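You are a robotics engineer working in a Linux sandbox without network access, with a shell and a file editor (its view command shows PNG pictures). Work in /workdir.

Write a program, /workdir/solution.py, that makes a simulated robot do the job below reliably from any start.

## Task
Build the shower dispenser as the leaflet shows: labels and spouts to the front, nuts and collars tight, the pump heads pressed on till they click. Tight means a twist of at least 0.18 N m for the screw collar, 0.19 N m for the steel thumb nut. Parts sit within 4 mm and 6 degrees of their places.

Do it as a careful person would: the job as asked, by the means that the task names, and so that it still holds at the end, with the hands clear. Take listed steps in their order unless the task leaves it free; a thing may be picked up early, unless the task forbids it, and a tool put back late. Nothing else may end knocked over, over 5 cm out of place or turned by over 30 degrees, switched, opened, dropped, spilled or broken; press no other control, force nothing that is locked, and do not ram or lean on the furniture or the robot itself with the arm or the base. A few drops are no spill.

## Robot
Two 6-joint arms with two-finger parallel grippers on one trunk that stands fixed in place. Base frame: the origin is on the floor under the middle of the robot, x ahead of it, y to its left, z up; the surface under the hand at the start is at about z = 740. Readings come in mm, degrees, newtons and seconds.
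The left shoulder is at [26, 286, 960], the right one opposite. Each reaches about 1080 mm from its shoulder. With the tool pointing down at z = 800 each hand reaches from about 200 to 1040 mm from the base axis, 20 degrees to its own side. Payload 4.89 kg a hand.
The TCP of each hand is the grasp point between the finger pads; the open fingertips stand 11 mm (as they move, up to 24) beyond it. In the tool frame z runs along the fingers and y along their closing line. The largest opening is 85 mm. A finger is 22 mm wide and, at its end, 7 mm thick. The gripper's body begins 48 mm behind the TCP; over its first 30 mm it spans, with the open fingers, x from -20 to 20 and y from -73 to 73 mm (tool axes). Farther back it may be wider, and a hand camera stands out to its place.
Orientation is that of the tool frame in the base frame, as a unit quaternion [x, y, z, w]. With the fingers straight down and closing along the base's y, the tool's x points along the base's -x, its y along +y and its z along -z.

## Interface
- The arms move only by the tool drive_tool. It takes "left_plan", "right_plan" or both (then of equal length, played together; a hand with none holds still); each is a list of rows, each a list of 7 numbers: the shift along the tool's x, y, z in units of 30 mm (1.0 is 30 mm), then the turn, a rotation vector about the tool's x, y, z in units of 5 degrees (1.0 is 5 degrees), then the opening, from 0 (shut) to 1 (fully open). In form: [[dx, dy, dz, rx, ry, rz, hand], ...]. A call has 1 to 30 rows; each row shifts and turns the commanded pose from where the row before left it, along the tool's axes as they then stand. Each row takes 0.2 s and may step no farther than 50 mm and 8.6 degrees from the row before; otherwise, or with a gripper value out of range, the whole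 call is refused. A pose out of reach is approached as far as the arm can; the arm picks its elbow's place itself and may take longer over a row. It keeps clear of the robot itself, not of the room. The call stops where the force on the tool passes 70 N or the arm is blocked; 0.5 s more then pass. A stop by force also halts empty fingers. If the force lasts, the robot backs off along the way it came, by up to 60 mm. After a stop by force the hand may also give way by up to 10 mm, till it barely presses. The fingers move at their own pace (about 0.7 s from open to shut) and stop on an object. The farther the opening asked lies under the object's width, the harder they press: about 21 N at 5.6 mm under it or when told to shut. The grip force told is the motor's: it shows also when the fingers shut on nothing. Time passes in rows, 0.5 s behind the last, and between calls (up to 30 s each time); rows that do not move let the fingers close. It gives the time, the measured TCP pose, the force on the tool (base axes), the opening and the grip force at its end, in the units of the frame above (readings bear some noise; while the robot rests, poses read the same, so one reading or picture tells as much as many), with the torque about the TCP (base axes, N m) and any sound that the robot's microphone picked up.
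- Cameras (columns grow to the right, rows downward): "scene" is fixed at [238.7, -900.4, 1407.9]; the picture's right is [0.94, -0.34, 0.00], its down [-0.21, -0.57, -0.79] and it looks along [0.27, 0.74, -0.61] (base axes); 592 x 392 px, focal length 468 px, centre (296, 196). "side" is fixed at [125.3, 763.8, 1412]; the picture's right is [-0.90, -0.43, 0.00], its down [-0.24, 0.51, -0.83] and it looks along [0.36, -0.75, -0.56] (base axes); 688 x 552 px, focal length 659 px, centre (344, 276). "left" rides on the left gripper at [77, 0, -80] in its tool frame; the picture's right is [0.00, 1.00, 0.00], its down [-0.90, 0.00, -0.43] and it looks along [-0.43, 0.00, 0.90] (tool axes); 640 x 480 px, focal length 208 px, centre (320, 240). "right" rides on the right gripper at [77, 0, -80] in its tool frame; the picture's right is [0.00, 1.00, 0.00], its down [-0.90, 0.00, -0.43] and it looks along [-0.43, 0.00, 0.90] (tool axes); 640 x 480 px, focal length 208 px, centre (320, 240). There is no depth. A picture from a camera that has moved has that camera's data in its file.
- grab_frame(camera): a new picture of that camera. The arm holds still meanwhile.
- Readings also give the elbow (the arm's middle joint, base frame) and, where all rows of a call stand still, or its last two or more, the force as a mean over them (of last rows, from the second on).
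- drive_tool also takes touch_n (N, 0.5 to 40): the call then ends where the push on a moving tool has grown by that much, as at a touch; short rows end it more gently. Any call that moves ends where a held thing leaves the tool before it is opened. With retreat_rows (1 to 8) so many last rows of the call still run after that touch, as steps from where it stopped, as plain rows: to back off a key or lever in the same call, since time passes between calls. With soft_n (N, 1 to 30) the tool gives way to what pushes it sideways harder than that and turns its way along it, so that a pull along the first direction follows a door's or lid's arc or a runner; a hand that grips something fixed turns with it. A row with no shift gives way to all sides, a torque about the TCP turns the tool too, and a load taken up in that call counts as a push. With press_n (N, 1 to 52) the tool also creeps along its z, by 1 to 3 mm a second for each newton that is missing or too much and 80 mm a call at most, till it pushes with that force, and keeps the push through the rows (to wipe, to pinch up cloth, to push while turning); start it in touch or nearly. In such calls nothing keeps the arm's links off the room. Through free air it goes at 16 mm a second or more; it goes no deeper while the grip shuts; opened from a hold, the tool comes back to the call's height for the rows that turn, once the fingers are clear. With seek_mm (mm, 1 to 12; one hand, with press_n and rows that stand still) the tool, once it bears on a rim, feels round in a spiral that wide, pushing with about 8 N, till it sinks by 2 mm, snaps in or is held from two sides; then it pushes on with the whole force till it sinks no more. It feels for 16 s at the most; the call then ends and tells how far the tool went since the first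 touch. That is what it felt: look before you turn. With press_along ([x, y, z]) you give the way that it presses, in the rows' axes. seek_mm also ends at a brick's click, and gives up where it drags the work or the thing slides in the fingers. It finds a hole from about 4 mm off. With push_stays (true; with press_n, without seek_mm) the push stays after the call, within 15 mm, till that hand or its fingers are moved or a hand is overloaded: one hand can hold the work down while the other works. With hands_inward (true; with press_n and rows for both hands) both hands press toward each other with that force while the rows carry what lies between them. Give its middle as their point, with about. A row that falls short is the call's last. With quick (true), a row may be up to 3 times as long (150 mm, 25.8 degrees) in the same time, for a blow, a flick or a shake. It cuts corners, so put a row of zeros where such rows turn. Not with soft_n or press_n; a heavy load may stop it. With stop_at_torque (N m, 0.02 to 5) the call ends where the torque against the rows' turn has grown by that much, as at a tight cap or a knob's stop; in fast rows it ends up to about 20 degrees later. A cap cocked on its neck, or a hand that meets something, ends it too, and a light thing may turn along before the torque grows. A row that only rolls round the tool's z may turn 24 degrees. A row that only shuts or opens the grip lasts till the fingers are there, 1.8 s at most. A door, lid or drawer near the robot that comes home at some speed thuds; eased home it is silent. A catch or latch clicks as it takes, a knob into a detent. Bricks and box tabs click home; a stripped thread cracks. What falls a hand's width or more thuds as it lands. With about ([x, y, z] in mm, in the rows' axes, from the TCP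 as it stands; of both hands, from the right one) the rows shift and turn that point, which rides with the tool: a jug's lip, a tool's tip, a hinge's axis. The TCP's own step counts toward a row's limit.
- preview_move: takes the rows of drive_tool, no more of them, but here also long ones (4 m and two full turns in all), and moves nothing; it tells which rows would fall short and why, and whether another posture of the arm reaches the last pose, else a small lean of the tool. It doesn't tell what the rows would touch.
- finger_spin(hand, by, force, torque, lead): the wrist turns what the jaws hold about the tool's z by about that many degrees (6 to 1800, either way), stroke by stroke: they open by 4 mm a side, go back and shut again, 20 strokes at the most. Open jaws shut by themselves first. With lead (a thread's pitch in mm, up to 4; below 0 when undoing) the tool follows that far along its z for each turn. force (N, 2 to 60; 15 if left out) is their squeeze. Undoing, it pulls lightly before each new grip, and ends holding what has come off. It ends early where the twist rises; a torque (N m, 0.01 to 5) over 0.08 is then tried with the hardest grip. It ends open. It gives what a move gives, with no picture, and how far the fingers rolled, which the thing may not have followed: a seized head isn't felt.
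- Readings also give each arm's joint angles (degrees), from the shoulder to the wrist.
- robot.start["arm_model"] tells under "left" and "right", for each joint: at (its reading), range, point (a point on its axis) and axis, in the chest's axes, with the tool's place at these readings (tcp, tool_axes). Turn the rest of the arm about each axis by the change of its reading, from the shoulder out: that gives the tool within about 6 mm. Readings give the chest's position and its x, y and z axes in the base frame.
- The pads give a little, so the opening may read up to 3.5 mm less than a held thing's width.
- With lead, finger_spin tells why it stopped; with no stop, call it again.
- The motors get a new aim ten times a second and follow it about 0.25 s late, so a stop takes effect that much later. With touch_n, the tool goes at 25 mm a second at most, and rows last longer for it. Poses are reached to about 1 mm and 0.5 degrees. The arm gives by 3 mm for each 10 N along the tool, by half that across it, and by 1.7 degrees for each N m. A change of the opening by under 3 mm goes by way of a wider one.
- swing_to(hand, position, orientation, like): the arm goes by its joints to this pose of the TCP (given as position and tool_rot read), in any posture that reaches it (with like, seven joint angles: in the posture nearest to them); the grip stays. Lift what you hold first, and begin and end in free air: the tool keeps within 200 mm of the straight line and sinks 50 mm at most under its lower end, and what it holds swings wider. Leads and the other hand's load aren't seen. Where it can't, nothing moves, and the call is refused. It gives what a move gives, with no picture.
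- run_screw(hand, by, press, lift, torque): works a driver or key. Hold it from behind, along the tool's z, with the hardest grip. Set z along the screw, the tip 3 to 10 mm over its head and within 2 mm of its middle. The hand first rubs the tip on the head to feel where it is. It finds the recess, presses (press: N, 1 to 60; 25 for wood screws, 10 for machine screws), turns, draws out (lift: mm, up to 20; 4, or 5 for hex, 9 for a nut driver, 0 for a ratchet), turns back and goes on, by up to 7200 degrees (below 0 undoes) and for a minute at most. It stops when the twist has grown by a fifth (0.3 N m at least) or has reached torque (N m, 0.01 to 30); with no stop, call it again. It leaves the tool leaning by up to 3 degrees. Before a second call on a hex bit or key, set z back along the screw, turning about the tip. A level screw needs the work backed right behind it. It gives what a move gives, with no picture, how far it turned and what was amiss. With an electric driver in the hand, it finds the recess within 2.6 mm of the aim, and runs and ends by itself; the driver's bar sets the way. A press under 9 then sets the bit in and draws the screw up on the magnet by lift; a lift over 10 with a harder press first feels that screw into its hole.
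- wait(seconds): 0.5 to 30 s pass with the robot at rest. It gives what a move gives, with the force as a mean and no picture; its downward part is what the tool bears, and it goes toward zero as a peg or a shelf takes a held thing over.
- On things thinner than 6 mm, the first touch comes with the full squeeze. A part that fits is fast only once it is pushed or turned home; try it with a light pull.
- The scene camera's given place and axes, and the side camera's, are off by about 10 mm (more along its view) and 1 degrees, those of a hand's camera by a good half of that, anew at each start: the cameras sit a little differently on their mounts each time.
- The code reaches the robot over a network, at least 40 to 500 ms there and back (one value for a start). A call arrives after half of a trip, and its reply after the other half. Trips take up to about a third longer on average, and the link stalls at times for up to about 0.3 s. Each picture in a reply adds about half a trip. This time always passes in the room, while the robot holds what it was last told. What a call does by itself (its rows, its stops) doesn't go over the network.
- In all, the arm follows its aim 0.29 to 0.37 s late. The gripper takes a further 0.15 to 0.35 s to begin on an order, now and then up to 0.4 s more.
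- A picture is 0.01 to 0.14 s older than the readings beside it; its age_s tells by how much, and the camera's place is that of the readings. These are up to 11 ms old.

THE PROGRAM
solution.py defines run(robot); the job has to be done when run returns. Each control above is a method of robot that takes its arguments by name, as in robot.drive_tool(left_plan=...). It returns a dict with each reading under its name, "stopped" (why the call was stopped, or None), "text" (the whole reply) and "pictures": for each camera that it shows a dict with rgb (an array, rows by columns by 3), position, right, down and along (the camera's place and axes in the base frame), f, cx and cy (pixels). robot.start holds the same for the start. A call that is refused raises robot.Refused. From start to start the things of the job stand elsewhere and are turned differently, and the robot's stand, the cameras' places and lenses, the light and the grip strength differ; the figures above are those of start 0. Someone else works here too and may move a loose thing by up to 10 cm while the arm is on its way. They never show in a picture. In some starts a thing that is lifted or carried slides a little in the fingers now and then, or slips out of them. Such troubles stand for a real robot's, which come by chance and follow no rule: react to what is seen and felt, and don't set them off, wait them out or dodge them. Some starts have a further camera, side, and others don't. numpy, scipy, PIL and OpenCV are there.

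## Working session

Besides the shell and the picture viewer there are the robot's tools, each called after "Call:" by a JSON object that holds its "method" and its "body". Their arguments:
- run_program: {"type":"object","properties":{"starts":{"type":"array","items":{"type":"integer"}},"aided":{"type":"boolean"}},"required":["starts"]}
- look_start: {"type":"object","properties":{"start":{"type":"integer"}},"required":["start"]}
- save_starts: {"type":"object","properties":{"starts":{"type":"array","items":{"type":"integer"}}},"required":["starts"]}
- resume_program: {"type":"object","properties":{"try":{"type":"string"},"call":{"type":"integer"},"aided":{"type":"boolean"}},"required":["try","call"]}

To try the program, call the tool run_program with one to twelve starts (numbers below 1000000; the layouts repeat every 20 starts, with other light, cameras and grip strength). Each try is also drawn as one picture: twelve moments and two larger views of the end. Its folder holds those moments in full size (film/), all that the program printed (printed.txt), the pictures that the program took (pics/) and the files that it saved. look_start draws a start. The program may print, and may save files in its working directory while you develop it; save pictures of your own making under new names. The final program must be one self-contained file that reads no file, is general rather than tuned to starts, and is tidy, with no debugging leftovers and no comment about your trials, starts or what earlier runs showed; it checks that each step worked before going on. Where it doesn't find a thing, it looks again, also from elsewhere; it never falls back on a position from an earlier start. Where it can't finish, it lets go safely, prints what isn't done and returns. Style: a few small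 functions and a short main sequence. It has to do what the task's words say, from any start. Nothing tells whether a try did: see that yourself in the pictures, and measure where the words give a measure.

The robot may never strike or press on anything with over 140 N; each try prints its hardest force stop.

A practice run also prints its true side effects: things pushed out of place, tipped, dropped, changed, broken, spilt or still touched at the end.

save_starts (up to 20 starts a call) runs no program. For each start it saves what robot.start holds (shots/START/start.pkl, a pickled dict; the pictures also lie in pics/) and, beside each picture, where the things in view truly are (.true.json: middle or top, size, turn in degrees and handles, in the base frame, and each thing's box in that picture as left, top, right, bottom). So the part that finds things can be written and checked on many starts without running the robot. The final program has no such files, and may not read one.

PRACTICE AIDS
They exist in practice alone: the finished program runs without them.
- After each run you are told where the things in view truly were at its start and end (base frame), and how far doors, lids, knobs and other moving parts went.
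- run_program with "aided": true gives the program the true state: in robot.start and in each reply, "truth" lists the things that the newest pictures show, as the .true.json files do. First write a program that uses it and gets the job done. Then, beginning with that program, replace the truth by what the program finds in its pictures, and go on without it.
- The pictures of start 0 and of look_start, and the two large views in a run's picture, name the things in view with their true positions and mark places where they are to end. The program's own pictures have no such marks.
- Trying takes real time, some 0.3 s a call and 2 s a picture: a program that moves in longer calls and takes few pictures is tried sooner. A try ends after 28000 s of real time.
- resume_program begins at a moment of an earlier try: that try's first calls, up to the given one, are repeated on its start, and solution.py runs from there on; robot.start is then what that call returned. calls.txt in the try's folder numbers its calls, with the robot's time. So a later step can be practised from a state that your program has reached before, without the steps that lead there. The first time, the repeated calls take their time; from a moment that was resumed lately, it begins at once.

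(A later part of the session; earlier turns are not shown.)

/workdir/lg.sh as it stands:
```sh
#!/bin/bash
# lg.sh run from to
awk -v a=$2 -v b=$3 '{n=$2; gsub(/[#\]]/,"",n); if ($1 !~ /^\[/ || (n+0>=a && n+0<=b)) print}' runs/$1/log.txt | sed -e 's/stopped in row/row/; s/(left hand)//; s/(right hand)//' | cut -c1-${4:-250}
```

```bash
cd /workdir; ls runs | tail -15; ls runs/023_start100 2>/dev/null; ./lg.sh 023_start109 48 260 190
```

```text
022_start3
022_start5
022_start6
023_start100
023_start101
023_start102
023_start103
023_start104
023_start105
023_start106
023_start107
023_start108
023_start109
023_start110
023_start112
log.txt
pics
printed.txt
solution.py
[131 #49] spot_assembly r8 True sc 0.74 q 0.79 (605.8,-40.0,740.0 y-87.0 t0.0) err[-0.2, 0.1, -0.2] Tyaw -87.0 Ttilt 0
[135 #52] spot bottle r12 True sc 0.63 q 0.69 (614.3,201.0,740.0 y-91.7 t0.0) err[0.3, -0.0, 0.2] Tyaw 0.0 Ttilt 0
[135 #52] spot bottle r12 True sc 0.45 q 0.73 (732.7,124.8,740.0 y-68.0 t0.0) err[0.7, -0.2, 0.2] Tyaw -64.0 Ttilt 0
[135 #52] spot nut r12 True sc 0.58 q 1.0 (650.9,290.6,740.0 y-84.3 t0.0) err[-0.1, -0.4, 0.0] Tyaw 48.0 Ttilt 0
[135 #52] spot nut r12 True sc 0.62 q 1.0 (710.2,229.5,740.0 y-89.3 t0.0) err[-0.8, 0.5, 0.0] Tyaw -111.0 Ttilt 0
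[135 #52] spot head r12 True sc 0.71 q 0.89 (521.6,262.7,740.0 y-64.5 t0.0) err[-1.0, 0.6, -0.4] Tyaw -66.0 Ttilt 0
[135 #52] spot head r12 True sc 0.74 q 0.77 (509.1,194.0,740.0 y-107.4 t0.0) err[-1.0, -1.5, -0.4] Tyaw -109.0 Ttilt 0
[138 #54] spot bottle r12 True sc 0.56 q 0.72 (614.2,201.1,740.0 y-90.4 t0.0) err[0.2, 0.1, 0.2] Tyaw 0.0 Ttilt 0
[138 #54] print_on 0 0.002064178637158702
[142 #56] spot bottle r12 True sc 0.5 q 0.79 (614.4,201.0,740.0 y-88.7 t0.0) err[0.4, -0.0, 0.2] Tyaw 0.0 Ttilt 0
[142 #56] print_on 90 0.17589102822953287
[142 #56] grasp left (0.0,0.0,84.6 y-0.0 t0.0)
[146 #58] spot bottle r12 True sc 0.63 q 0.68 (614.2,200.9,740.0 y1.5 t0.0) err[0.2, -0.1, 0.2] Tyaw 0.0 Ttilt 0
[151 #62]     l  {'touch_n': 8} [615.2, 200.1, 873.2] F [-1.3, -0.6, 0.3] w 72.4 
[152 #63]     l  {'touch_n': 8} [614.8, 201.0, 861.5] F [0.8, 0.2, -0.3] w 72.4 
[154 #64]     l  {'touch_n': 8} [614.8, 201.3, 849.5] F [0.3, -0.5, 1.1] w 72.4 
[156 #65]     l  {'touch_n': 8} [613.3, 200.2, 837.5] F [-1.1, 0.1, 0.9] w 72.4 
[158 #66]     l  {'touch_n': 8} [615.3, 201.1, 824.4] F [0.0, -0.2, 0.8] w 72.4 
[169 #76]     l  {'touch_n': 20} [613.5, 201.6, 836.2] F [-0.2, 0.8, -0.3] w 50.4 
[177 #81] regard bottle slid 0.0 sc 0 q 0.62 w 50.4 in hand [-0.2, -0.2, 0.6] lean x0.1 y-0.2 turn 2.6 (600.4,40.3,795.1 y-87.2 t0.7) err[-0.6, 0.0, -0.6] Tyaw -85.0 Ttilt 0
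[179 #83] regard bottle slid 0.0 sc 0 q 0.62 w 50.4 in hand [-0.2, -0.2, 0.6] lean x0.1 y-0.2 turn 2.5 (601.5,37.4,773.2 y-86.7 t0.9) err[-0.5, -0.5, 0.4] Tyaw -85.0 Ttilt 0
[181 #84]     l  {'touch_n': 5} [602.8, 37.5, 849.0] F [-1.1, 0.0, 0.1] w 50.4 
[183 #85]     l  {'touch_n': 5} [601.2, 38.3, 839.9] F [1.3, -2.4, 0.9] w 50.4 
[184 #86]     l  {'touch_n': 5} [601.8, 37.6, 833.3] F [-0.5, -0.2, 0.6] w 50.4 row 3 : TOUCH
[184 #86] offer bottle rests 0.1 off 0.2
[190 #90] spot_assembly r8 True sc 0.7 q 0.78 (605.5,-40.3,740.0 y-87.0 t0.0) err[-0.5, -0.2, -0.2] Tyaw -87.0 Ttilt 0
[190 #90] confirm bottle True sc 0.62 q 0.65 err[-0.7, 0.6, 0.2] Tyaw -85.0 Ttilt 0 yaw -87.0
[190 #90] install ==== bottle cream (732.7,124.8,740.0 y-68.0 t0.0) -> (0.0, 8) (605.5,-40.3,748.0 y-87.0 t0.0)
[193 #92] spot_assembly r8 True sc 0.79 q 0.71 (605.5,-40.4,740.0 y-86.9 t0.0) err[-0.5, -0.3, -0.2] Tyaw -87.0 Ttilt 0
[196 #95] spot bottle r12 True sc 0.68 q 0.68 (731.7,125.2,740.0 y-64.2 t0.0) err[-0.3, 0.2, 0.2] Tyaw -64.0 Ttilt 0
[196 #95] spot nut r12 True sc 0.75 q 0.98 (651.0,290.7,740.0 y-84.0 t0.0) err[0.0, -0.3, 0.0] Tyaw 48.0 Ttilt 0
[196 #95] spot nut r12 True sc 0.55 q 0.93 (710.3,229.5,740.0 y-89.1 t0.0) err[-0.7, 0.5, 0.0] Tyaw -111.0 Ttilt 0
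[200 #97] spot bottle r12 True sc 0.62 q 0.75 (731.4,125.1,740.0 y-64.2 t0.0) err[-0.6, 0.1, 0.2] Tyaw -64.0 Ttilt 0
[200 #97] print_on 0 0.10908236274142648
[200 #97] grasp left (0.0,0.0,84.6 y-0.0 t0.0)
[204 #99] spot bottle r12 True sc 0.68 q 0.76 (731.7,125.3,740.0 y-64.2 t0.0) err[-0.3, 0.3, 0.2] Tyaw -64.0 Ttilt 0
[208 #102]     l  {'touch_n': 8} [730.8, 125.0, 872.6] F [-0.5, -0.2, -0.7] w 72.5 
[209 #103]     l  {'touch_n': 8} [732.7, 125.9, 862.1] F [-0.4, 0.0, 0.4] w 72.5 
[211 #104]     l  {'touch_n': 8} [732.4, 124.3, 848.2] F [0.5, -0.6, 0.7] w 72.5 
[212 #105]     l  {'touch_n': 8} [730.7, 126.0, 837.8] F [0.0, -0.4, 0.1] w 72.5 
[214 #106]     l  {'touch_n': 8} [732.0, 126.2, 825.5] F [0.5, 0.6, 0.2] w 72.5 
[226 #116]     l  {'touch_n': 20} [732.2, 123.9, 834.2] F [0.1, -0.1, 0.2] w 50.0 
[234 #122] regard bottle slid 1.1 sc 0 q 0.65 w 50.0 in hand [1.4, -0.0, -0.9] lean x0.7 y-0.2 turn -0.4 (605.5,-40.3,796.8 y-86.3 t0.4) err[-0.3, 0.1, 1.0] Tyaw -87.0 Ttilt 0
[242 #130] regard bottle slid 0.1 sc 0 q 0.67 w 50.0 in hand [1.4, -0.0, -0.9] lean x0.7 y-0.2 turn -0.3 (606.2,-40.5,771.5 y-87.0 t0.0) err[0.2, 0.3, 0.7] Tyaw -87.0 Ttilt 1
[244 #131]     l  {'touch_n': 5} [605.5, -42.3, 846.8] F [0.2, 0.9, -0.2] w 50.0 
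[246 #132]     l  {'touch_n': 5} [605.5, -41.5, 838.1] F [0.0, 0.3, 0.6] w 50.0 row 3 : TOUCH
[264 #133]     l  {'press_n': 6, 'seek_mm': 3, 'press_along': [-0.005790309229704926, 0.005518388630519887, 0.9999680093412721]} [606.5, -40.5, 837.7] F [-0.9, 0.3, 4.5] w 50.0 the left tool
[265 #134]     l  {'touch_n': 5} [606.3, -40.7, 837.6] F [0.2, -0.1, 1.6] w 50.0 row 2 : TOUCH
[265 #134] offer bottle rests 5.9 off 0.9
[272 #139] spot_assembly r8 True sc 0.78 q 0.75 (605.7,-40.3,740.0 y-86.9 t0.0) err[-0.3, -0.2, -0.2] Tyaw -87.0 Ttilt 0
[277 #142] regard bottle slid 0.2 sc 0 q 0.63 w 50.0 in hand [1.3, 0.1, 4.2] lean x0.7 y-0.2 turn -0.5 (605.1,-40.1,792.3 y-86.6 t0.3) err[0.3, 0.1, 0.5] Tyaw -87.0 Ttilt 1
[283 #147] regard bottle slid 0.0 sc 0 q 0.64 w 50.0 in hand [1.3, 0.1, 4.2] lean x0.7 y-0.2 turn -0.5 (606.3,-40.5,771.7 y-87.1 t0.0) err[0.1, 0.8, -0.0] Tyaw -88.0 Ttilt 0
[285 #148]     l  {'touch_n': 5} [605.5, -41.1, 852.7] F [1.9, -0.5, 1.3] w 50.0 
[287 #149]     l  {'touch_n': 5} [605.1, -41.6, 844.1] F [3.4, 1.0, 0.2] w 50.0 
[288 #150]     l  {'touch_n': 5} [605.7, -42.2, 837.6] F [1.1, -0.1, 1.4] w 50.0 row 3 : TOUCH
[288 #150] offer bottle rests 0.7 off 0.6
[294 #154] spot_assembly r8 True sc 0.73 q 0.72 (605.4,-40.4,740.0 y-87.0 t0.0) err[-0.6, -0.3, -0.2] Tyaw -87.0 Ttilt 0
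[294 #154] confirm bottle True sc 0.74 q 0.67 err[0.4, 0.6, 0.2] Tyaw -87.0 Ttilt 0 yaw -87.0
[294 #154] install ==== bottle green (527.0,486.4,740.0 y-75.7 t0.0) -> (78.0, 8) (609.5,-118.2,748.0 y-87.0 t0.0)
[297 #156] spot_assembly r8 True sc 0.79 q 0.65 (605.6,-40.5,740.0 y-87.0 t0.0) err[-0.4, -0.4, -0.2] Tyaw -87.0 Ttilt 0
[303 #159] spot bottle r12 True sc 0.63 q 0.61 (527.6,486.0,740.0 y-76.8 t0.0) err[0.6, -0.0, 0.2] Tyaw -166.0 Ttilt 0
[303 #159] spot head r12 True sc 0.55 q 0.88 (610.1,425.7,740.0 y116.9 t0.0) err[-0.5, -0.0, -0.4] Tyaw 116.0 Ttilt 0
[305 #161] spot bottle r12 True sc 0.56 q 0.7 (527.0,486.0,740.0 y-74.7 t0.0) err[0.0, 0.0, 0.2] Tyaw -166.0 Ttilt 0
[305 #161] print_on 0 0.0006812670335986585
[309 #163] spot bottle r12 True sc 0.61 q 0.76 (527.1,486.0,740.0 y-76.2 t0.0) err[0.1, 0.0, 0.2] Tyaw -166.0 Ttilt 0
[309 #163] print_on 270 0.2122963963082069
[309 #163] grasp left (0.0,0.0,84.6 y180.0 t0.0)
[313 #165] spot bottle r12 True sc 0.62 q 0.66 (527.3,485.8,740.0 y-166.2 t0.0) err[0.3, -0.2, 0.2] Tyaw -166.0 Ttilt 0
[317 #168]     l  {'touch_n': 8} [525.7, 486.9, 872.4] F [-0.2, -0.1, -0.1] w 72.1 
[319 #169]     l  {'touch_n': 8} [528.1, 484.6, 862.0] F [-0.1, -0.1, 0.8] w 72.1 
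[320 #170]     l  {'touch_n': 8} [525.9, 485.8, 849.2] F [-0.1, -0.1, -0.2] w 72.1 
[322 #171]     l  {'touch_n': 8} [526.6, 484.8, 837.5] F [-0.2, -0.6, 1.6] w 72.1 
[323 #172]     l  {'touch_n': 8} [527.6, 486.7, 826.0] F [-1.1, 0.6, -0.7] w 72.1 
[335 #182]     l  {'touch_n': 20} [526.7, 485.9, 835.0] F [-0.1, -0.3, -0.7] w 50.1 
[345 #188] regard bottle slid 0.4 sc 0 q 0.62 w 50.1 in hand [-1.0, 0.1, 6.6] lean x0.1 y0.3 turn -179.5 (605.9,-120.2,791.1 y-87.8 t0.6) err[0.0, -0.1, -0.7] Tyaw -87.0 Ttilt 0
[349 #192] regard bottle slid 0.1 sc 0 q 0.61 w 50.1 in hand [-1.0, 0.1, 6.5] lean x0.1 y0.3 turn -179.2 (610.2,-117.9,771.4 y-87.4 t0.7) err[0.1, 0.1, -0.3] Tyaw -87.0 Ttilt 0
[351 #193]     l  {'touch_n': 5} [609.5, -117.6, 853.2] F [0.6, -1.5, -0.4] w 50.1 
[353 #194]     l  {'touch_n': 5} [612.0, -119.5, 845.1] F [-0.3, 0.9, -0.6] w 50.1 
[354 #195]     l  {'touch_n': 5} [610.0, -119.6, 839.2] F [0.9, 0.1, 1.1] w 50.1 row 3 : TOUCH
[354 #195] offer bottle rests 0.0 off 0.3
[362 #199] spot_assembly r8 True sc 0.7 q 0.62 (605.7,-40.6,740.0 y-86.9 t0.0) err[-0.3, -0.5, -0.2] Tyaw -87.0 Ttilt 0
[362 #199] confirm bottle True sc 0.5 q 0.61 err[-0.2, 0.5, 0.2] Tyaw -86.0 Ttilt 0 yaw -86.9
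[362 #199] install ==== bar grey (513.7,-0.1,752.0 y-90.0 t0.0) -> (0, 93) (605.7,-40.6,833.0 y-86.9 t0.0)
[377 #206] spot_assembly r8 True sc 0.76 q 0.61 (605.8,-40.7,740.0 y-87.0 t0.0) err[-0.2, -0.6, -0.2] Tyaw -87.0 Ttilt 0
[381 #209] spot bar r12 True sc 0.66 q 0.8 (513.7,-0.3,752.0 y-90.0 t0.0) err[-0.3, -0.3, 0.0] Tyaw -90.0 Ttilt 0
[381 #209] spot collar r12 True sc 0.61 q 0.94 (449.2,-127.0,740.0 y-82.6 t0.0) err[0.2, -0.0, 0.0] Tyaw -86.0 Ttilt 0
[381 #209] spot head r12 True sc 0.54 q 0.95 (510.0,196.2,740.0 y-108.2 t0.0) err[-0.1, 0.9, -0.4] Tyaw -109.0 Ttilt 0
[381 #209] make_room 
[381 #209] grasp left (0.0,0.0,84.6 y-0.0 t0.0)
[392 #214] spot bottle r12 True sc 0.65 q 0.68 (605.1,-40.9,748.0 y-88.1 t0.0) err[0.1, 0.1, 0.2] Tyaw -87.0 Ttilt 0
[398 #219]     l  {'touch_n': 8} [605.5, -41.7, 881.1] F [0.7, 0.0, 0.1] w 72.5 
[399 #220]     l  {'touch_n': 8} [605.5, -39.4, 870.6] F [-0.3, 0.4, -0.1] w 72.5 
[401 #221]     l  {'touch_n': 8} [605.0, -41.2, 855.5] F [0.5, -0.3, 0.8] w 72.5 
[403 #222]     l  {'touch_n': 8} [604.7, -40.4, 846.8] F [0.2, 0.7, -0.1] w 72.5 
[404 #223]     l  {'touch_n': 8} [605.0, -41.6, 832.2] F [-0.6, 0.4, -0.4] w 72.5 
[417 #233]     l  {'touch_n': 25} [615.1, -41.7, 835.5] F [-17.3, 3.0, 10.5] w 50.9 
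[426 #238] spot_assembly r8 True sc 0.4 q 0.45 (608.4,-41.0,740.0 y-88.1 t0.0) err[2.4, -0.9, -0.2] Tyaw -87.0 Ttilt 0
[429 #241] spot bar r12 True sc 0.62 q 0.77 (513.8,0.1,752.0 y-90.0 t0.0) err[-0.2, 0.1, 0.0] Tyaw -90.0 Ttilt 0
[429 #241] spot collar r12 True sc 0.45 q 0.75 (448.8,-126.8,740.0 y-82.0 t0.0) err[-0.2, 0.2, 0.0] Tyaw -86.0 Ttilt 0
[429 #241] spot head r12 True sc 0.69 q 0.95 (509.9,195.7,740.0 y-109.0 t0.0) err[-0.2, 0.5, -0.4] Tyaw -109.0 Ttilt 0
[429 #241] make_room 
[429 #241] grasp left (0.0,0.0,84.6 y-0.0 t0.0)
[433 #243] spot bottle r12 True sc 0.7 q 0.75 (605.4,-41.0,748.0 y-87.6 t0.0) err[-0.6, -0.0, 0.2] Tyaw -87.0 Ttilt 0
[438 #246]     l  {'touch_n': 8} [606.4, -40.1, 881.9] F [0.3, -0.4, -0.3] w 72.0 
[439 #247]     l  {'touch_n': 8} [603.8, -40.1, 869.8] F [-0.3, 0.5, 0.0] w 72.0 
[441 #248]     l  {'touch_n': 8} [605.2, -40.7, 857.8] F [1.0, -0.4, -0.5] w 72.0 
[443 #249]     l  {'touch_n': 8} [605.5, -41.5, 845.4] F [0.4, -0.1, -0.4] w 72.0 
[444 #250]     l  {'touch_n': 8} [605.2, -40.8, 832.4] F [0.1, 0.7, 0.6] w 72.0 
[456 #260]     l  {'touch_n': 25} [612.1, -41.2, 834.8] F [-18.6, 3.2, 8.5] w 50.4 
```

```bash
cd /workdir && for s in 100 101 102 103 104 106 107 108 110 112; do echo "== $s"; cat runs/023_start$s/printed.txt | tail -3; wc -l < runs/023_start$s/log.txt; tail -2 runs/023_start$s/log.txt | cut -c1-250; ls -la --time-style=full-iso runs/023_start$s/log.txt | cut -c20-; done; ./lg.sh 023_start105 0 900 190 | grep -v "touch_n': [58]}" | sed -n 45,110p
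```

```text
== 100
Trouble: the bottle has left the fingers.
Trouble: the bottle has left the fingers.
350
[1468 #681]     r  {'touch_n': 8} [453.6, -498.7, 775.2] F [-0.3, -0.4, 0.7] w 52.3 
[1470 #682]     r  {'touch_n': 8} [452.7, -501.5, 768.0] F [0.2, -0.9, -0.5] w 52.3 
agent 36262 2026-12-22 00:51:00.764807827 +0000 runs/023_start100/log.txt
== 101
Trouble: the bar has left the fingers.
319
[1373 #630]     l  {'touch_n': 5} [643.4, -28.5, 880.1] F [-0.3, -0.7, 0.3] w 32.8 stopped in row 2 (left hand): TOUCH
[1373 #630] offer collar rests 5.7 off 1.9
agent 34415 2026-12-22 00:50:49.016807941 +0000 runs/023_start101/log.txt
== 102
Trouble: the collar has left the fingers.
Trouble: a collar is not to be found.
303
[1426 #665] spot collar r140 False sc 0.19 q None (675.0,0.0,740.0 y-90.0 t0.0) err[46.0, -16.0, -108.0] Tyaw 41.0 Ttilt 0
[1462 #690] spot collar r(650, 375) False sc 0.26 q None (675.0,0.0,740.0 y-90.0 t0.0) err[46.0, -16.0, -108.0] Tyaw 41.0 Ttilt 0
agent 32180 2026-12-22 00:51:00.168807833 +0000 runs/023_start102/log.txt
== 103
Trouble: the nut has moved.
311
[1345 #658] offer collar rests 5.4 off 2.0
[1418 #667]     r finger_spin {'hand': 'right', 'force': 15, 'by': 1140.0, 'torque': 0.3, 'lead': 3} [627.2, -121.3, 873.8] F [0.5, -0.4, -0.4] w 49.8 fingers rolled: 773.0 | strokes: 7 | stopped: the twist at the wrist rose to the torque asked for
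agent 34657 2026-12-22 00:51:04.372807792 +0000 runs/023_start103/log.txt
== 104
Trouble: the collar has moved.
316
[1409 #631] regard collar slid 0.0 sc 0 q 0.70 w 33.0 in hand [-0.6, 0.0, -0.1] lean x0.2 y-0.0 turn 90.0 (628.8,-221.4,868.3 y-83.4 t0.3) err[-0.2, 0.6, 0.3] Tyaw -89.0 Ttilt 0
[1411 #632]     r  {'touch_n': 5} [628.3, -221.6, 890.9] F [-0.5, 0.4, -0.4] w 33.0 stopped in row 2 (right hand): TOUCH
agent 34627 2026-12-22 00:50:47.548807955 +0000 runs/023_start104/log.txt
== 106
296
[1305 #586]     r  {'touch_n': 5} [717.2, -72.5, 880.4] F [-1.0, -0.1, 0.8] w 32.6 stopped in row 2 (right hand): TOUCH
[1305 #586] offer collar rests 5.8 off 1.6
agent 31442 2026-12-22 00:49:47.976808535 +0000 runs/023_start106/log.txt
== 107
282
[1357 #576] offer collar rests 5.4 off 1.6
[1434 #580]     r finger_spin {'hand': 'right', 'force': 15, 'by': 1140.0, 'torque': 0.3, 'lead': 3} [630.2, 12.3, 874.7] F [-0.7, 0.5, 0.2] w 48.3 fingers rolled: 711.0 | strokes: 8 | stopped: the twist at the wrist rose to the torque asked for
agent 30454 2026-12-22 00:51:04.132807794 +0000 runs/023_start107/log.txt
== 108
293
[1445 #572] spot collar r12 True sc 0.43 q 0.96 (423.2,-247.2,740.0 y-81.4 t0.0) err[-0.8, -0.2, 0.0] Tyaw 89.0 Ttilt 0
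[1445 #572] grasp right (0.0,0.0,25.9 y90.0 t0.0)
agent 31817 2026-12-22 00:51:07.116807765 +0000 runs/023_start108/log.txt
== 110
Trouble: the collar has moved.
Trouble: the collar has moved.
309
[1378 #663] regard collar slid 0.0 sc 0 q 0.72 w 32.3 in hand [-0.9, 0.2, 1.6] lean x-0.1 y0.0 turn 119.6 (685.9,-138.9,868.9 y-103.6 t0.0) err[0.9, 0.1, -0.1] Tyaw -124.0 Ttilt 0
[1380 #664]     r  {'touch_n': 5} [685.7, -137.8, 891.8] F [0.0, 0.2, 0.8] w 32.3 stopped in row 2 (right hand): TOUCH
agent 33506 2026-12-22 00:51:03.000807805 +0000 runs/023_start110/log.txt
== 112
306
[1370 #618]     r  {'touch_n': 5} [709.7, -105.1, 879.4] F [0.8, 0.0, 1.0] w 32.0 stopped in row 3 (right hand): TOUCH
[1370 #618] offer collar rests 6.3 off 0.7
agent 33414 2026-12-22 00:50:45.516807975 +0000 runs/023_start112/log.txt
[264 #138] install ==== bottle green (939.7,286.3,740.0 y-91.8 t0.0) -> (78.0, 8) (632.6,225.1,748.0 y90.0 t0.0)
[267 #140] spot_assembly r8 True sc 0.82 q 0.73 (632.6,146.8,740.0 y90.0 t0.0) err[-0.4, -0.2, -0.2] Tyaw 90.0 Ttilt 0
[271 #143] spot bottle r12 True sc 0.61 q 0.64 (939.0,284.5,740.0 y-90.3 t0.0) err[1.0, -0.5, 0.2] Tyaw -1.0 Ttilt 0
[273 #145] spot bottle r12 True sc 0.54 q 0.7 (938.6,284.6,740.0 y-92.0 t0.0) err[0.6, -0.4, 0.2] Tyaw -1.0 Ttilt 0
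[273 #145] print_on 0 4.022355627417203e-05
[277 #147] spot bottle r12 True sc 0.53 q 0.71 (938.4,285.2,740.0 y-92.1 t0.0) err[0.4, 0.2, 0.2] Tyaw -1.0 Ttilt 0
[277 #147] print_on 270 0.0005168151652466188
[280 #149] spot bottle r12 True sc 0.46 q 0.65 (938.2,284.9,740.0 y-91.5 t0.0) err[0.2, -0.1, 0.2] Tyaw -1.0 Ttilt 0
[280 #149] print_on 180 None
[289 #152] spot bottle r12 True sc 0.51 q 0.7 (938.7,285.1,740.0 y-89.6 t0.0) err[0.7, 0.1, 0.2] Tyaw -1.0 Ttilt 0
[289 #152] print_on 90 0.21082436606474608
[289 #152] grasp left (0.0,0.0,84.6 y-0.0 t0.0)
[293 #154] spot bottle r12 True sc 0.6 q 0.64 (938.4,284.7,740.0 y-1.3 t0.0) err[0.4, -0.3, 0.2] Tyaw -1.0 Ttilt 0
[312 #167]     l  {'touch_n': 20} [938.7, 284.1, 834.4] F [1.1, 0.2, -0.4] w 50.1 
[319 #172] regard bottle slid 1.8 sc 0 q 0.58 w 50.1 in hand [0.0, 0.0, 0.2] lean x-0.3 y0.0 turn 1.0 (632.9,223.9,796.2 y87.0 t0.4) err[0.0, 0.1, -0.5] Tyaw 88.0 Ttilt 0
[328 #180] regard bottle slid 0.0 sc 0 q 0.56 w 50.1 in hand [0.0, 0.0, 0.1] lean x-0.3 y0.0 turn 1.0 (633.3,224.8,772.0 y90.3 t0.0) err[0.0, -0.4, -0.7] Tyaw 91.0 Ttilt 0
[333 #183] offer bottle rests 0.2 off 0.3
[340 #187] spot_assembly r8 True sc 0.75 q 0.63 (632.9,147.1,740.0 y90.1 t0.0) err[-0.1, 0.1, -0.2] Tyaw 90.0 Ttilt 0
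[340 #187] confirm bottle True sc 0.57 q 0.65 err[-0.3, 0.1, 0.2] Tyaw 91.0 Ttilt 0 yaw 90.1
[340 #187] install ==== bar grey (564.1,100.2,752.0 y-90.0 t0.0) -> (0, 93) (632.9,147.1,833.0 y90.1 t0.0)
[343 #189] spot_assembly r8 True sc 0.79 q 0.65 (632.7,146.7,740.0 y90.0 t0.0) err[-0.3, -0.3, -0.2] Tyaw 90.0 Ttilt 0
[347 #192] spot bar r12 True sc 0.63 q 0.79 (563.7,100.2,752.0 y-90.0 t0.0) err[-0.3, 0.2, 0.0] Tyaw -90.0 Ttilt 0
[347 #192] make_room 
[347 #192] grasp right (0.0,0.0,84.6 y-0.0 t0.0)
[358 #197] spot bottle r12 True sc 0.69 q 0.64 (632.5,147.1,748.0 y89.2 t0.0) err[-0.5, 0.1, 0.2] Tyaw 89.0 Ttilt 0
[380 #213]     r  {'touch_n': 25} [644.0, 147.1, 833.3] F [4.5, 1.2, 0.3] w 50.0 row 8 : TOUCH
[396 #221] spot_assembly r8 False sc 0.07 q None (667.7,146.7,740.0 y90.0 t0.0) err[24.7, -1.3, -0.2] Tyaw 89.0 Ttilt 0
[396 #221] spot_assembly r120 True sc 0.66 q 0.64 (642.6,147.6,740.0 y89.0 t0.0) err[-0.4, -0.4, -0.2] Tyaw 89.0 Ttilt 0
[399 #223] spot_assembly r8 True sc 0.76 q 0.61 (642.8,147.2,740.0 y89.1 t0.0) err[-0.2, -0.7, -0.2] Tyaw 89.0 Ttilt 0
[402 #225] spot bar r12 True sc 0.6 q 0.82 (564.0,100.1,752.0 y-89.9 t0.0) err[-0.0, 0.1, 0.0] Tyaw -90.0 Ttilt 0
[402 #225] make_room 
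[402 #225] grasp right (0.0,0.0,84.6 y-0.0 t0.0)
[413 #231] spot bottle r12 True sc 0.69 q 0.66 (642.6,146.7,748.0 y89.1 t0.0) err[-0.4, -0.3, 0.2] Tyaw 89.0 Ttilt 0
[429 #241]     r  {'touch_n': 25} [650.0, 147.4, 833.6] F [-0.4, 0.2, 2.2] w 49.9 row 7 : TOUCH
[445 #249] spot_assembly r8 False sc 0.09 q None (668.8,147.3,740.0 y89.1 t0.0) err[20.8, -0.7, -0.2] Tyaw 89.0 Ttilt 0
[445 #249] spot_assembly r120 True sc 0.68 q 0.65 (647.4,147.7,740.0 y89.3 t0.0) err[-0.6, -0.3, -0.2] Tyaw 89.0 Ttilt 0
[449 #251] spot_assembly r8 True sc 0.76 q 0.63 (647.4,147.6,740.0 y89.4 t0.0) err[-0.6, -0.4, -0.2] Tyaw 89.0 Ttilt 0
[453 #254] spot bar r12 True sc 0.61 q 0.81 (564.2,100.3,752.0 y-89.9 t0.0) err[0.2, 0.3, 0.0] Tyaw -90.0 Ttilt 0
[453 #254] make_room 
[453 #254] grasp right (0.0,0.0,84.6 y-0.0 t0.0)
[465 #260] spot bottle r12 True sc 0.68 q 0.61 (647.4,147.5,748.0 y88.2 t0.0) err[0.4, 0.5, 0.2] Tyaw 89.0 Ttilt 0
[487 #276]     r  {'touch_n': 25} [653.6, 147.9, 833.4] F [0.0, -0.7, 1.3] w 49.9 row 7 : TOUCH
[491 #279] PRINT Trouble: no hand can bring the bar to its place.
[491 #279] recover 
[494 #281] find bar
[505 #286] spot bar r140 True sc 0.56 q 0.8 (563.9,100.3,752.0 y-90.0 t0.0) err[-0.1, 0.3, 0.0] Tyaw -90.0 Ttilt 0
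[511 #289] spot_assembly r8 True sc 0.25 q 0.35 (657.6,147.5,740.0 y91.7 t0.0) err[5.6, -0.5, -0.2] Tyaw 89.0 Ttilt 0
[515 #292] spot bar r12 True sc 0.63 q 0.79 (564.1,100.2,752.0 y-89.9 t0.0) err[0.1, 0.2, 0.0] Tyaw -90.0 Ttilt 0
[515 #292] make_room 
[515 #292] grasp left (0.0,0.0,84.6 y180.0 t0.0)
[519 #294] spot bottle r12 True sc 0.67 q 0.68 (650.4,147.4,748.0 y88.6 t0.0) err[-0.6, 0.4, 0.2] Tyaw 89.0 Ttilt 0
[535 #305]     l  {'touch_n': 25} [654.5, 146.8, 833.4] F [-15.5, 1.8, 3.9] w 50.0 
[544 #310] spot_assembly r8 False sc 0.39 q 0.34 (665.6,147.5,740.0 y91.7 t0.0) err[13.6, -0.5, -0.2] Tyaw 89.0 Ttilt 0
[544 #310] spot_assembly r120 True sc 0.66 q 0.67 (651.4,147.7,740.0 y89.2 t0.0) err[-0.6, -0.2, -0.2] Tyaw 89.0 Ttilt 0
[548 #312] spot_assembly r8 True sc 0.74 q 0.55 (651.3,147.5,740.0 y89.3 t0.0) err[-0.7, -0.4, -0.2] Tyaw 89.0 Ttilt 0
[552 #315] spot bar r12 True sc 0.61 q 0.82 (564.0,100.4,752.0 y-90.0 t0.0) err[-0.0, 0.4, 0.0] Tyaw -90.0 Ttilt 0
[552 #315] make_room 
[552 #315] grasp left (0.0,0.0,84.6 y180.0 t0.0)
[556 #317] spot bottle r12 True sc 0.69 q 0.76 (652.1,147.7,748.0 y88.7 t0.0) err[0.1, 0.7, 0.2] Tyaw 89.0 Ttilt 0
[577 #332]     l  {'touch_n': 25} [658.1, 147.2, 833.5] F [-0.4, 0.0, 0.1] w 49.9 row 6 : TOUCH
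[585 #337] spot_assembly r8 False sc 0.39 q 0.35 (668.3,147.5,740.0 y89.3 t0.0) err[13.3, -0.4, -0.2] Tyaw 89.0 Ttilt 0
[585 #337] spot_assembly r120 True sc 0.66 q 0.67 (654.7,147.6,740.0 y89.0 t0.0) err[-0.3, -0.3, -0.2] Tyaw 89.0 Ttilt 0
[589 #339] spot_assembly r8 True sc 0.75 q 0.58 (654.7,147.5,740.0 y89.1 t0.0) err[-0.3, -0.4, -0.2] Tyaw 89.0 Ttilt 0
[593 #342] spot bar r12 True sc 0.61 q 0.77 (564.3,100.2,752.0 y-90.0 t0.0) err[0.3, 0.2, 0.0] Tyaw -90.0 Ttilt 0
[593 #342] make_room 
[593 #342] grasp left (0.0,0.0,84.6 y180.0 t0.0)
```

```bash
cd /workdir && for d in runs/02[123]_start*; do echo $d $(stat -c %y $d/solution.py | cut -c12-19) $(stat -c %y $d/log.txt | cut -c12-19) $(tail -1 $d/log.txt | cut -c1-40) $(ls $d/pics | wc -l); done; free -m; df -h /workdir | tail -1; du -sh runs; nproc
```

```text
runs/021_start0 22:42:39 22:56:37 [734 #513] cpu 89.355327973 236
runs/021_start1 22:42:06 22:58:38 [942 #553] cpu 93.16354594 250
runs/021_start2 22:42:35 22:57:20 [753 #520] cpu 101.387294613 248
runs/021_start3 22:42:07 22:57:09 [857 #460] cpu 92.688508405 226
runs/021_start4 22:42:36 22:57:12 [848 #441] cpu 91.014760629 226
runs/021_start5 22:42:06 22:55:23 [707 #454] cpu 86.650753704 232
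runs/021_start6 22:42:09 22:59:33 [1040 #530] cpu 91.944732344 240
runs/021_start7 22:42:37 22:56:24 [726 #476] cpu 93.64244359 240
runs/022_start0 23:30:28 23:37:02 [280 #143] cpu 78.931617814 90
runs/022_start1 23:30:01 23:57:44 [1589 #620] cpu 126.712121784 246
runs/022_start11 23:30:27 00:00:41 [1675 #747] cpu 144.269703612 314
runs/022_start3 23:30:01 23:38:34 [418 #197] cpu 93.741452942 104
runs/022_start5 23:30:00 23:42:42 [760 #485] cpu 127.593613632 296
runs/022_start6 23:30:03 23:59:29 [1749 #628] cpu 128.786800801 252
runs/023_start100 00:22:41 00:51:00 [1470 #682] r {'touch_n': 8} [452.7 274
runs/023_start101 00:23:08 00:50:49 [1373 #630] offer collar rests 5.7 off 1 244
runs/023_start102 00:22:38 00:51:00 [1462 #690] spot collar r(650, 375) Fals 302
runs/023_start103 00:22:12 00:51:04 [1418 #667] r finger_spin {'hand': ' 234
runs/023_start104 00:22:40 00:50:47 [1411 #632] r {'touch_n': 5} [628.3 246
runs/023_start105 00:22:11 00:46:00 [1270 #782] cpu 132.483605795 320
runs/023_start106 00:22:11 00:49:47 [1305 #586] offer collar rests 5.8 off 1 236
runs/023_start107 00:23:08 00:51:04 [1434 #580] r finger_spin {'hand': ' 220
runs/023_start108 00:23:09 00:51:07 [1445 #572] grasp right (0.0,0.0,25.9 y9 226
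runs/023_start109 00:23:11 00:48:02 [1352 #861] cpu 139.882416965 312
runs/023_start110 00:22:38 00:51:03 [1380 #664] r {'touch_n': 5} [685.7 246
runs/023_start112 00:22:11 00:50:45 [1370 #618] offer collar rests 6.3 off 0 232
               total        used        free      shared  buff/cache   available
Mem:            3987         344        3663          13         204        3642
Swap:              0           0           0
/dev/vda        252G  3.4G   78G   5% /
1.9G	runs
2
```

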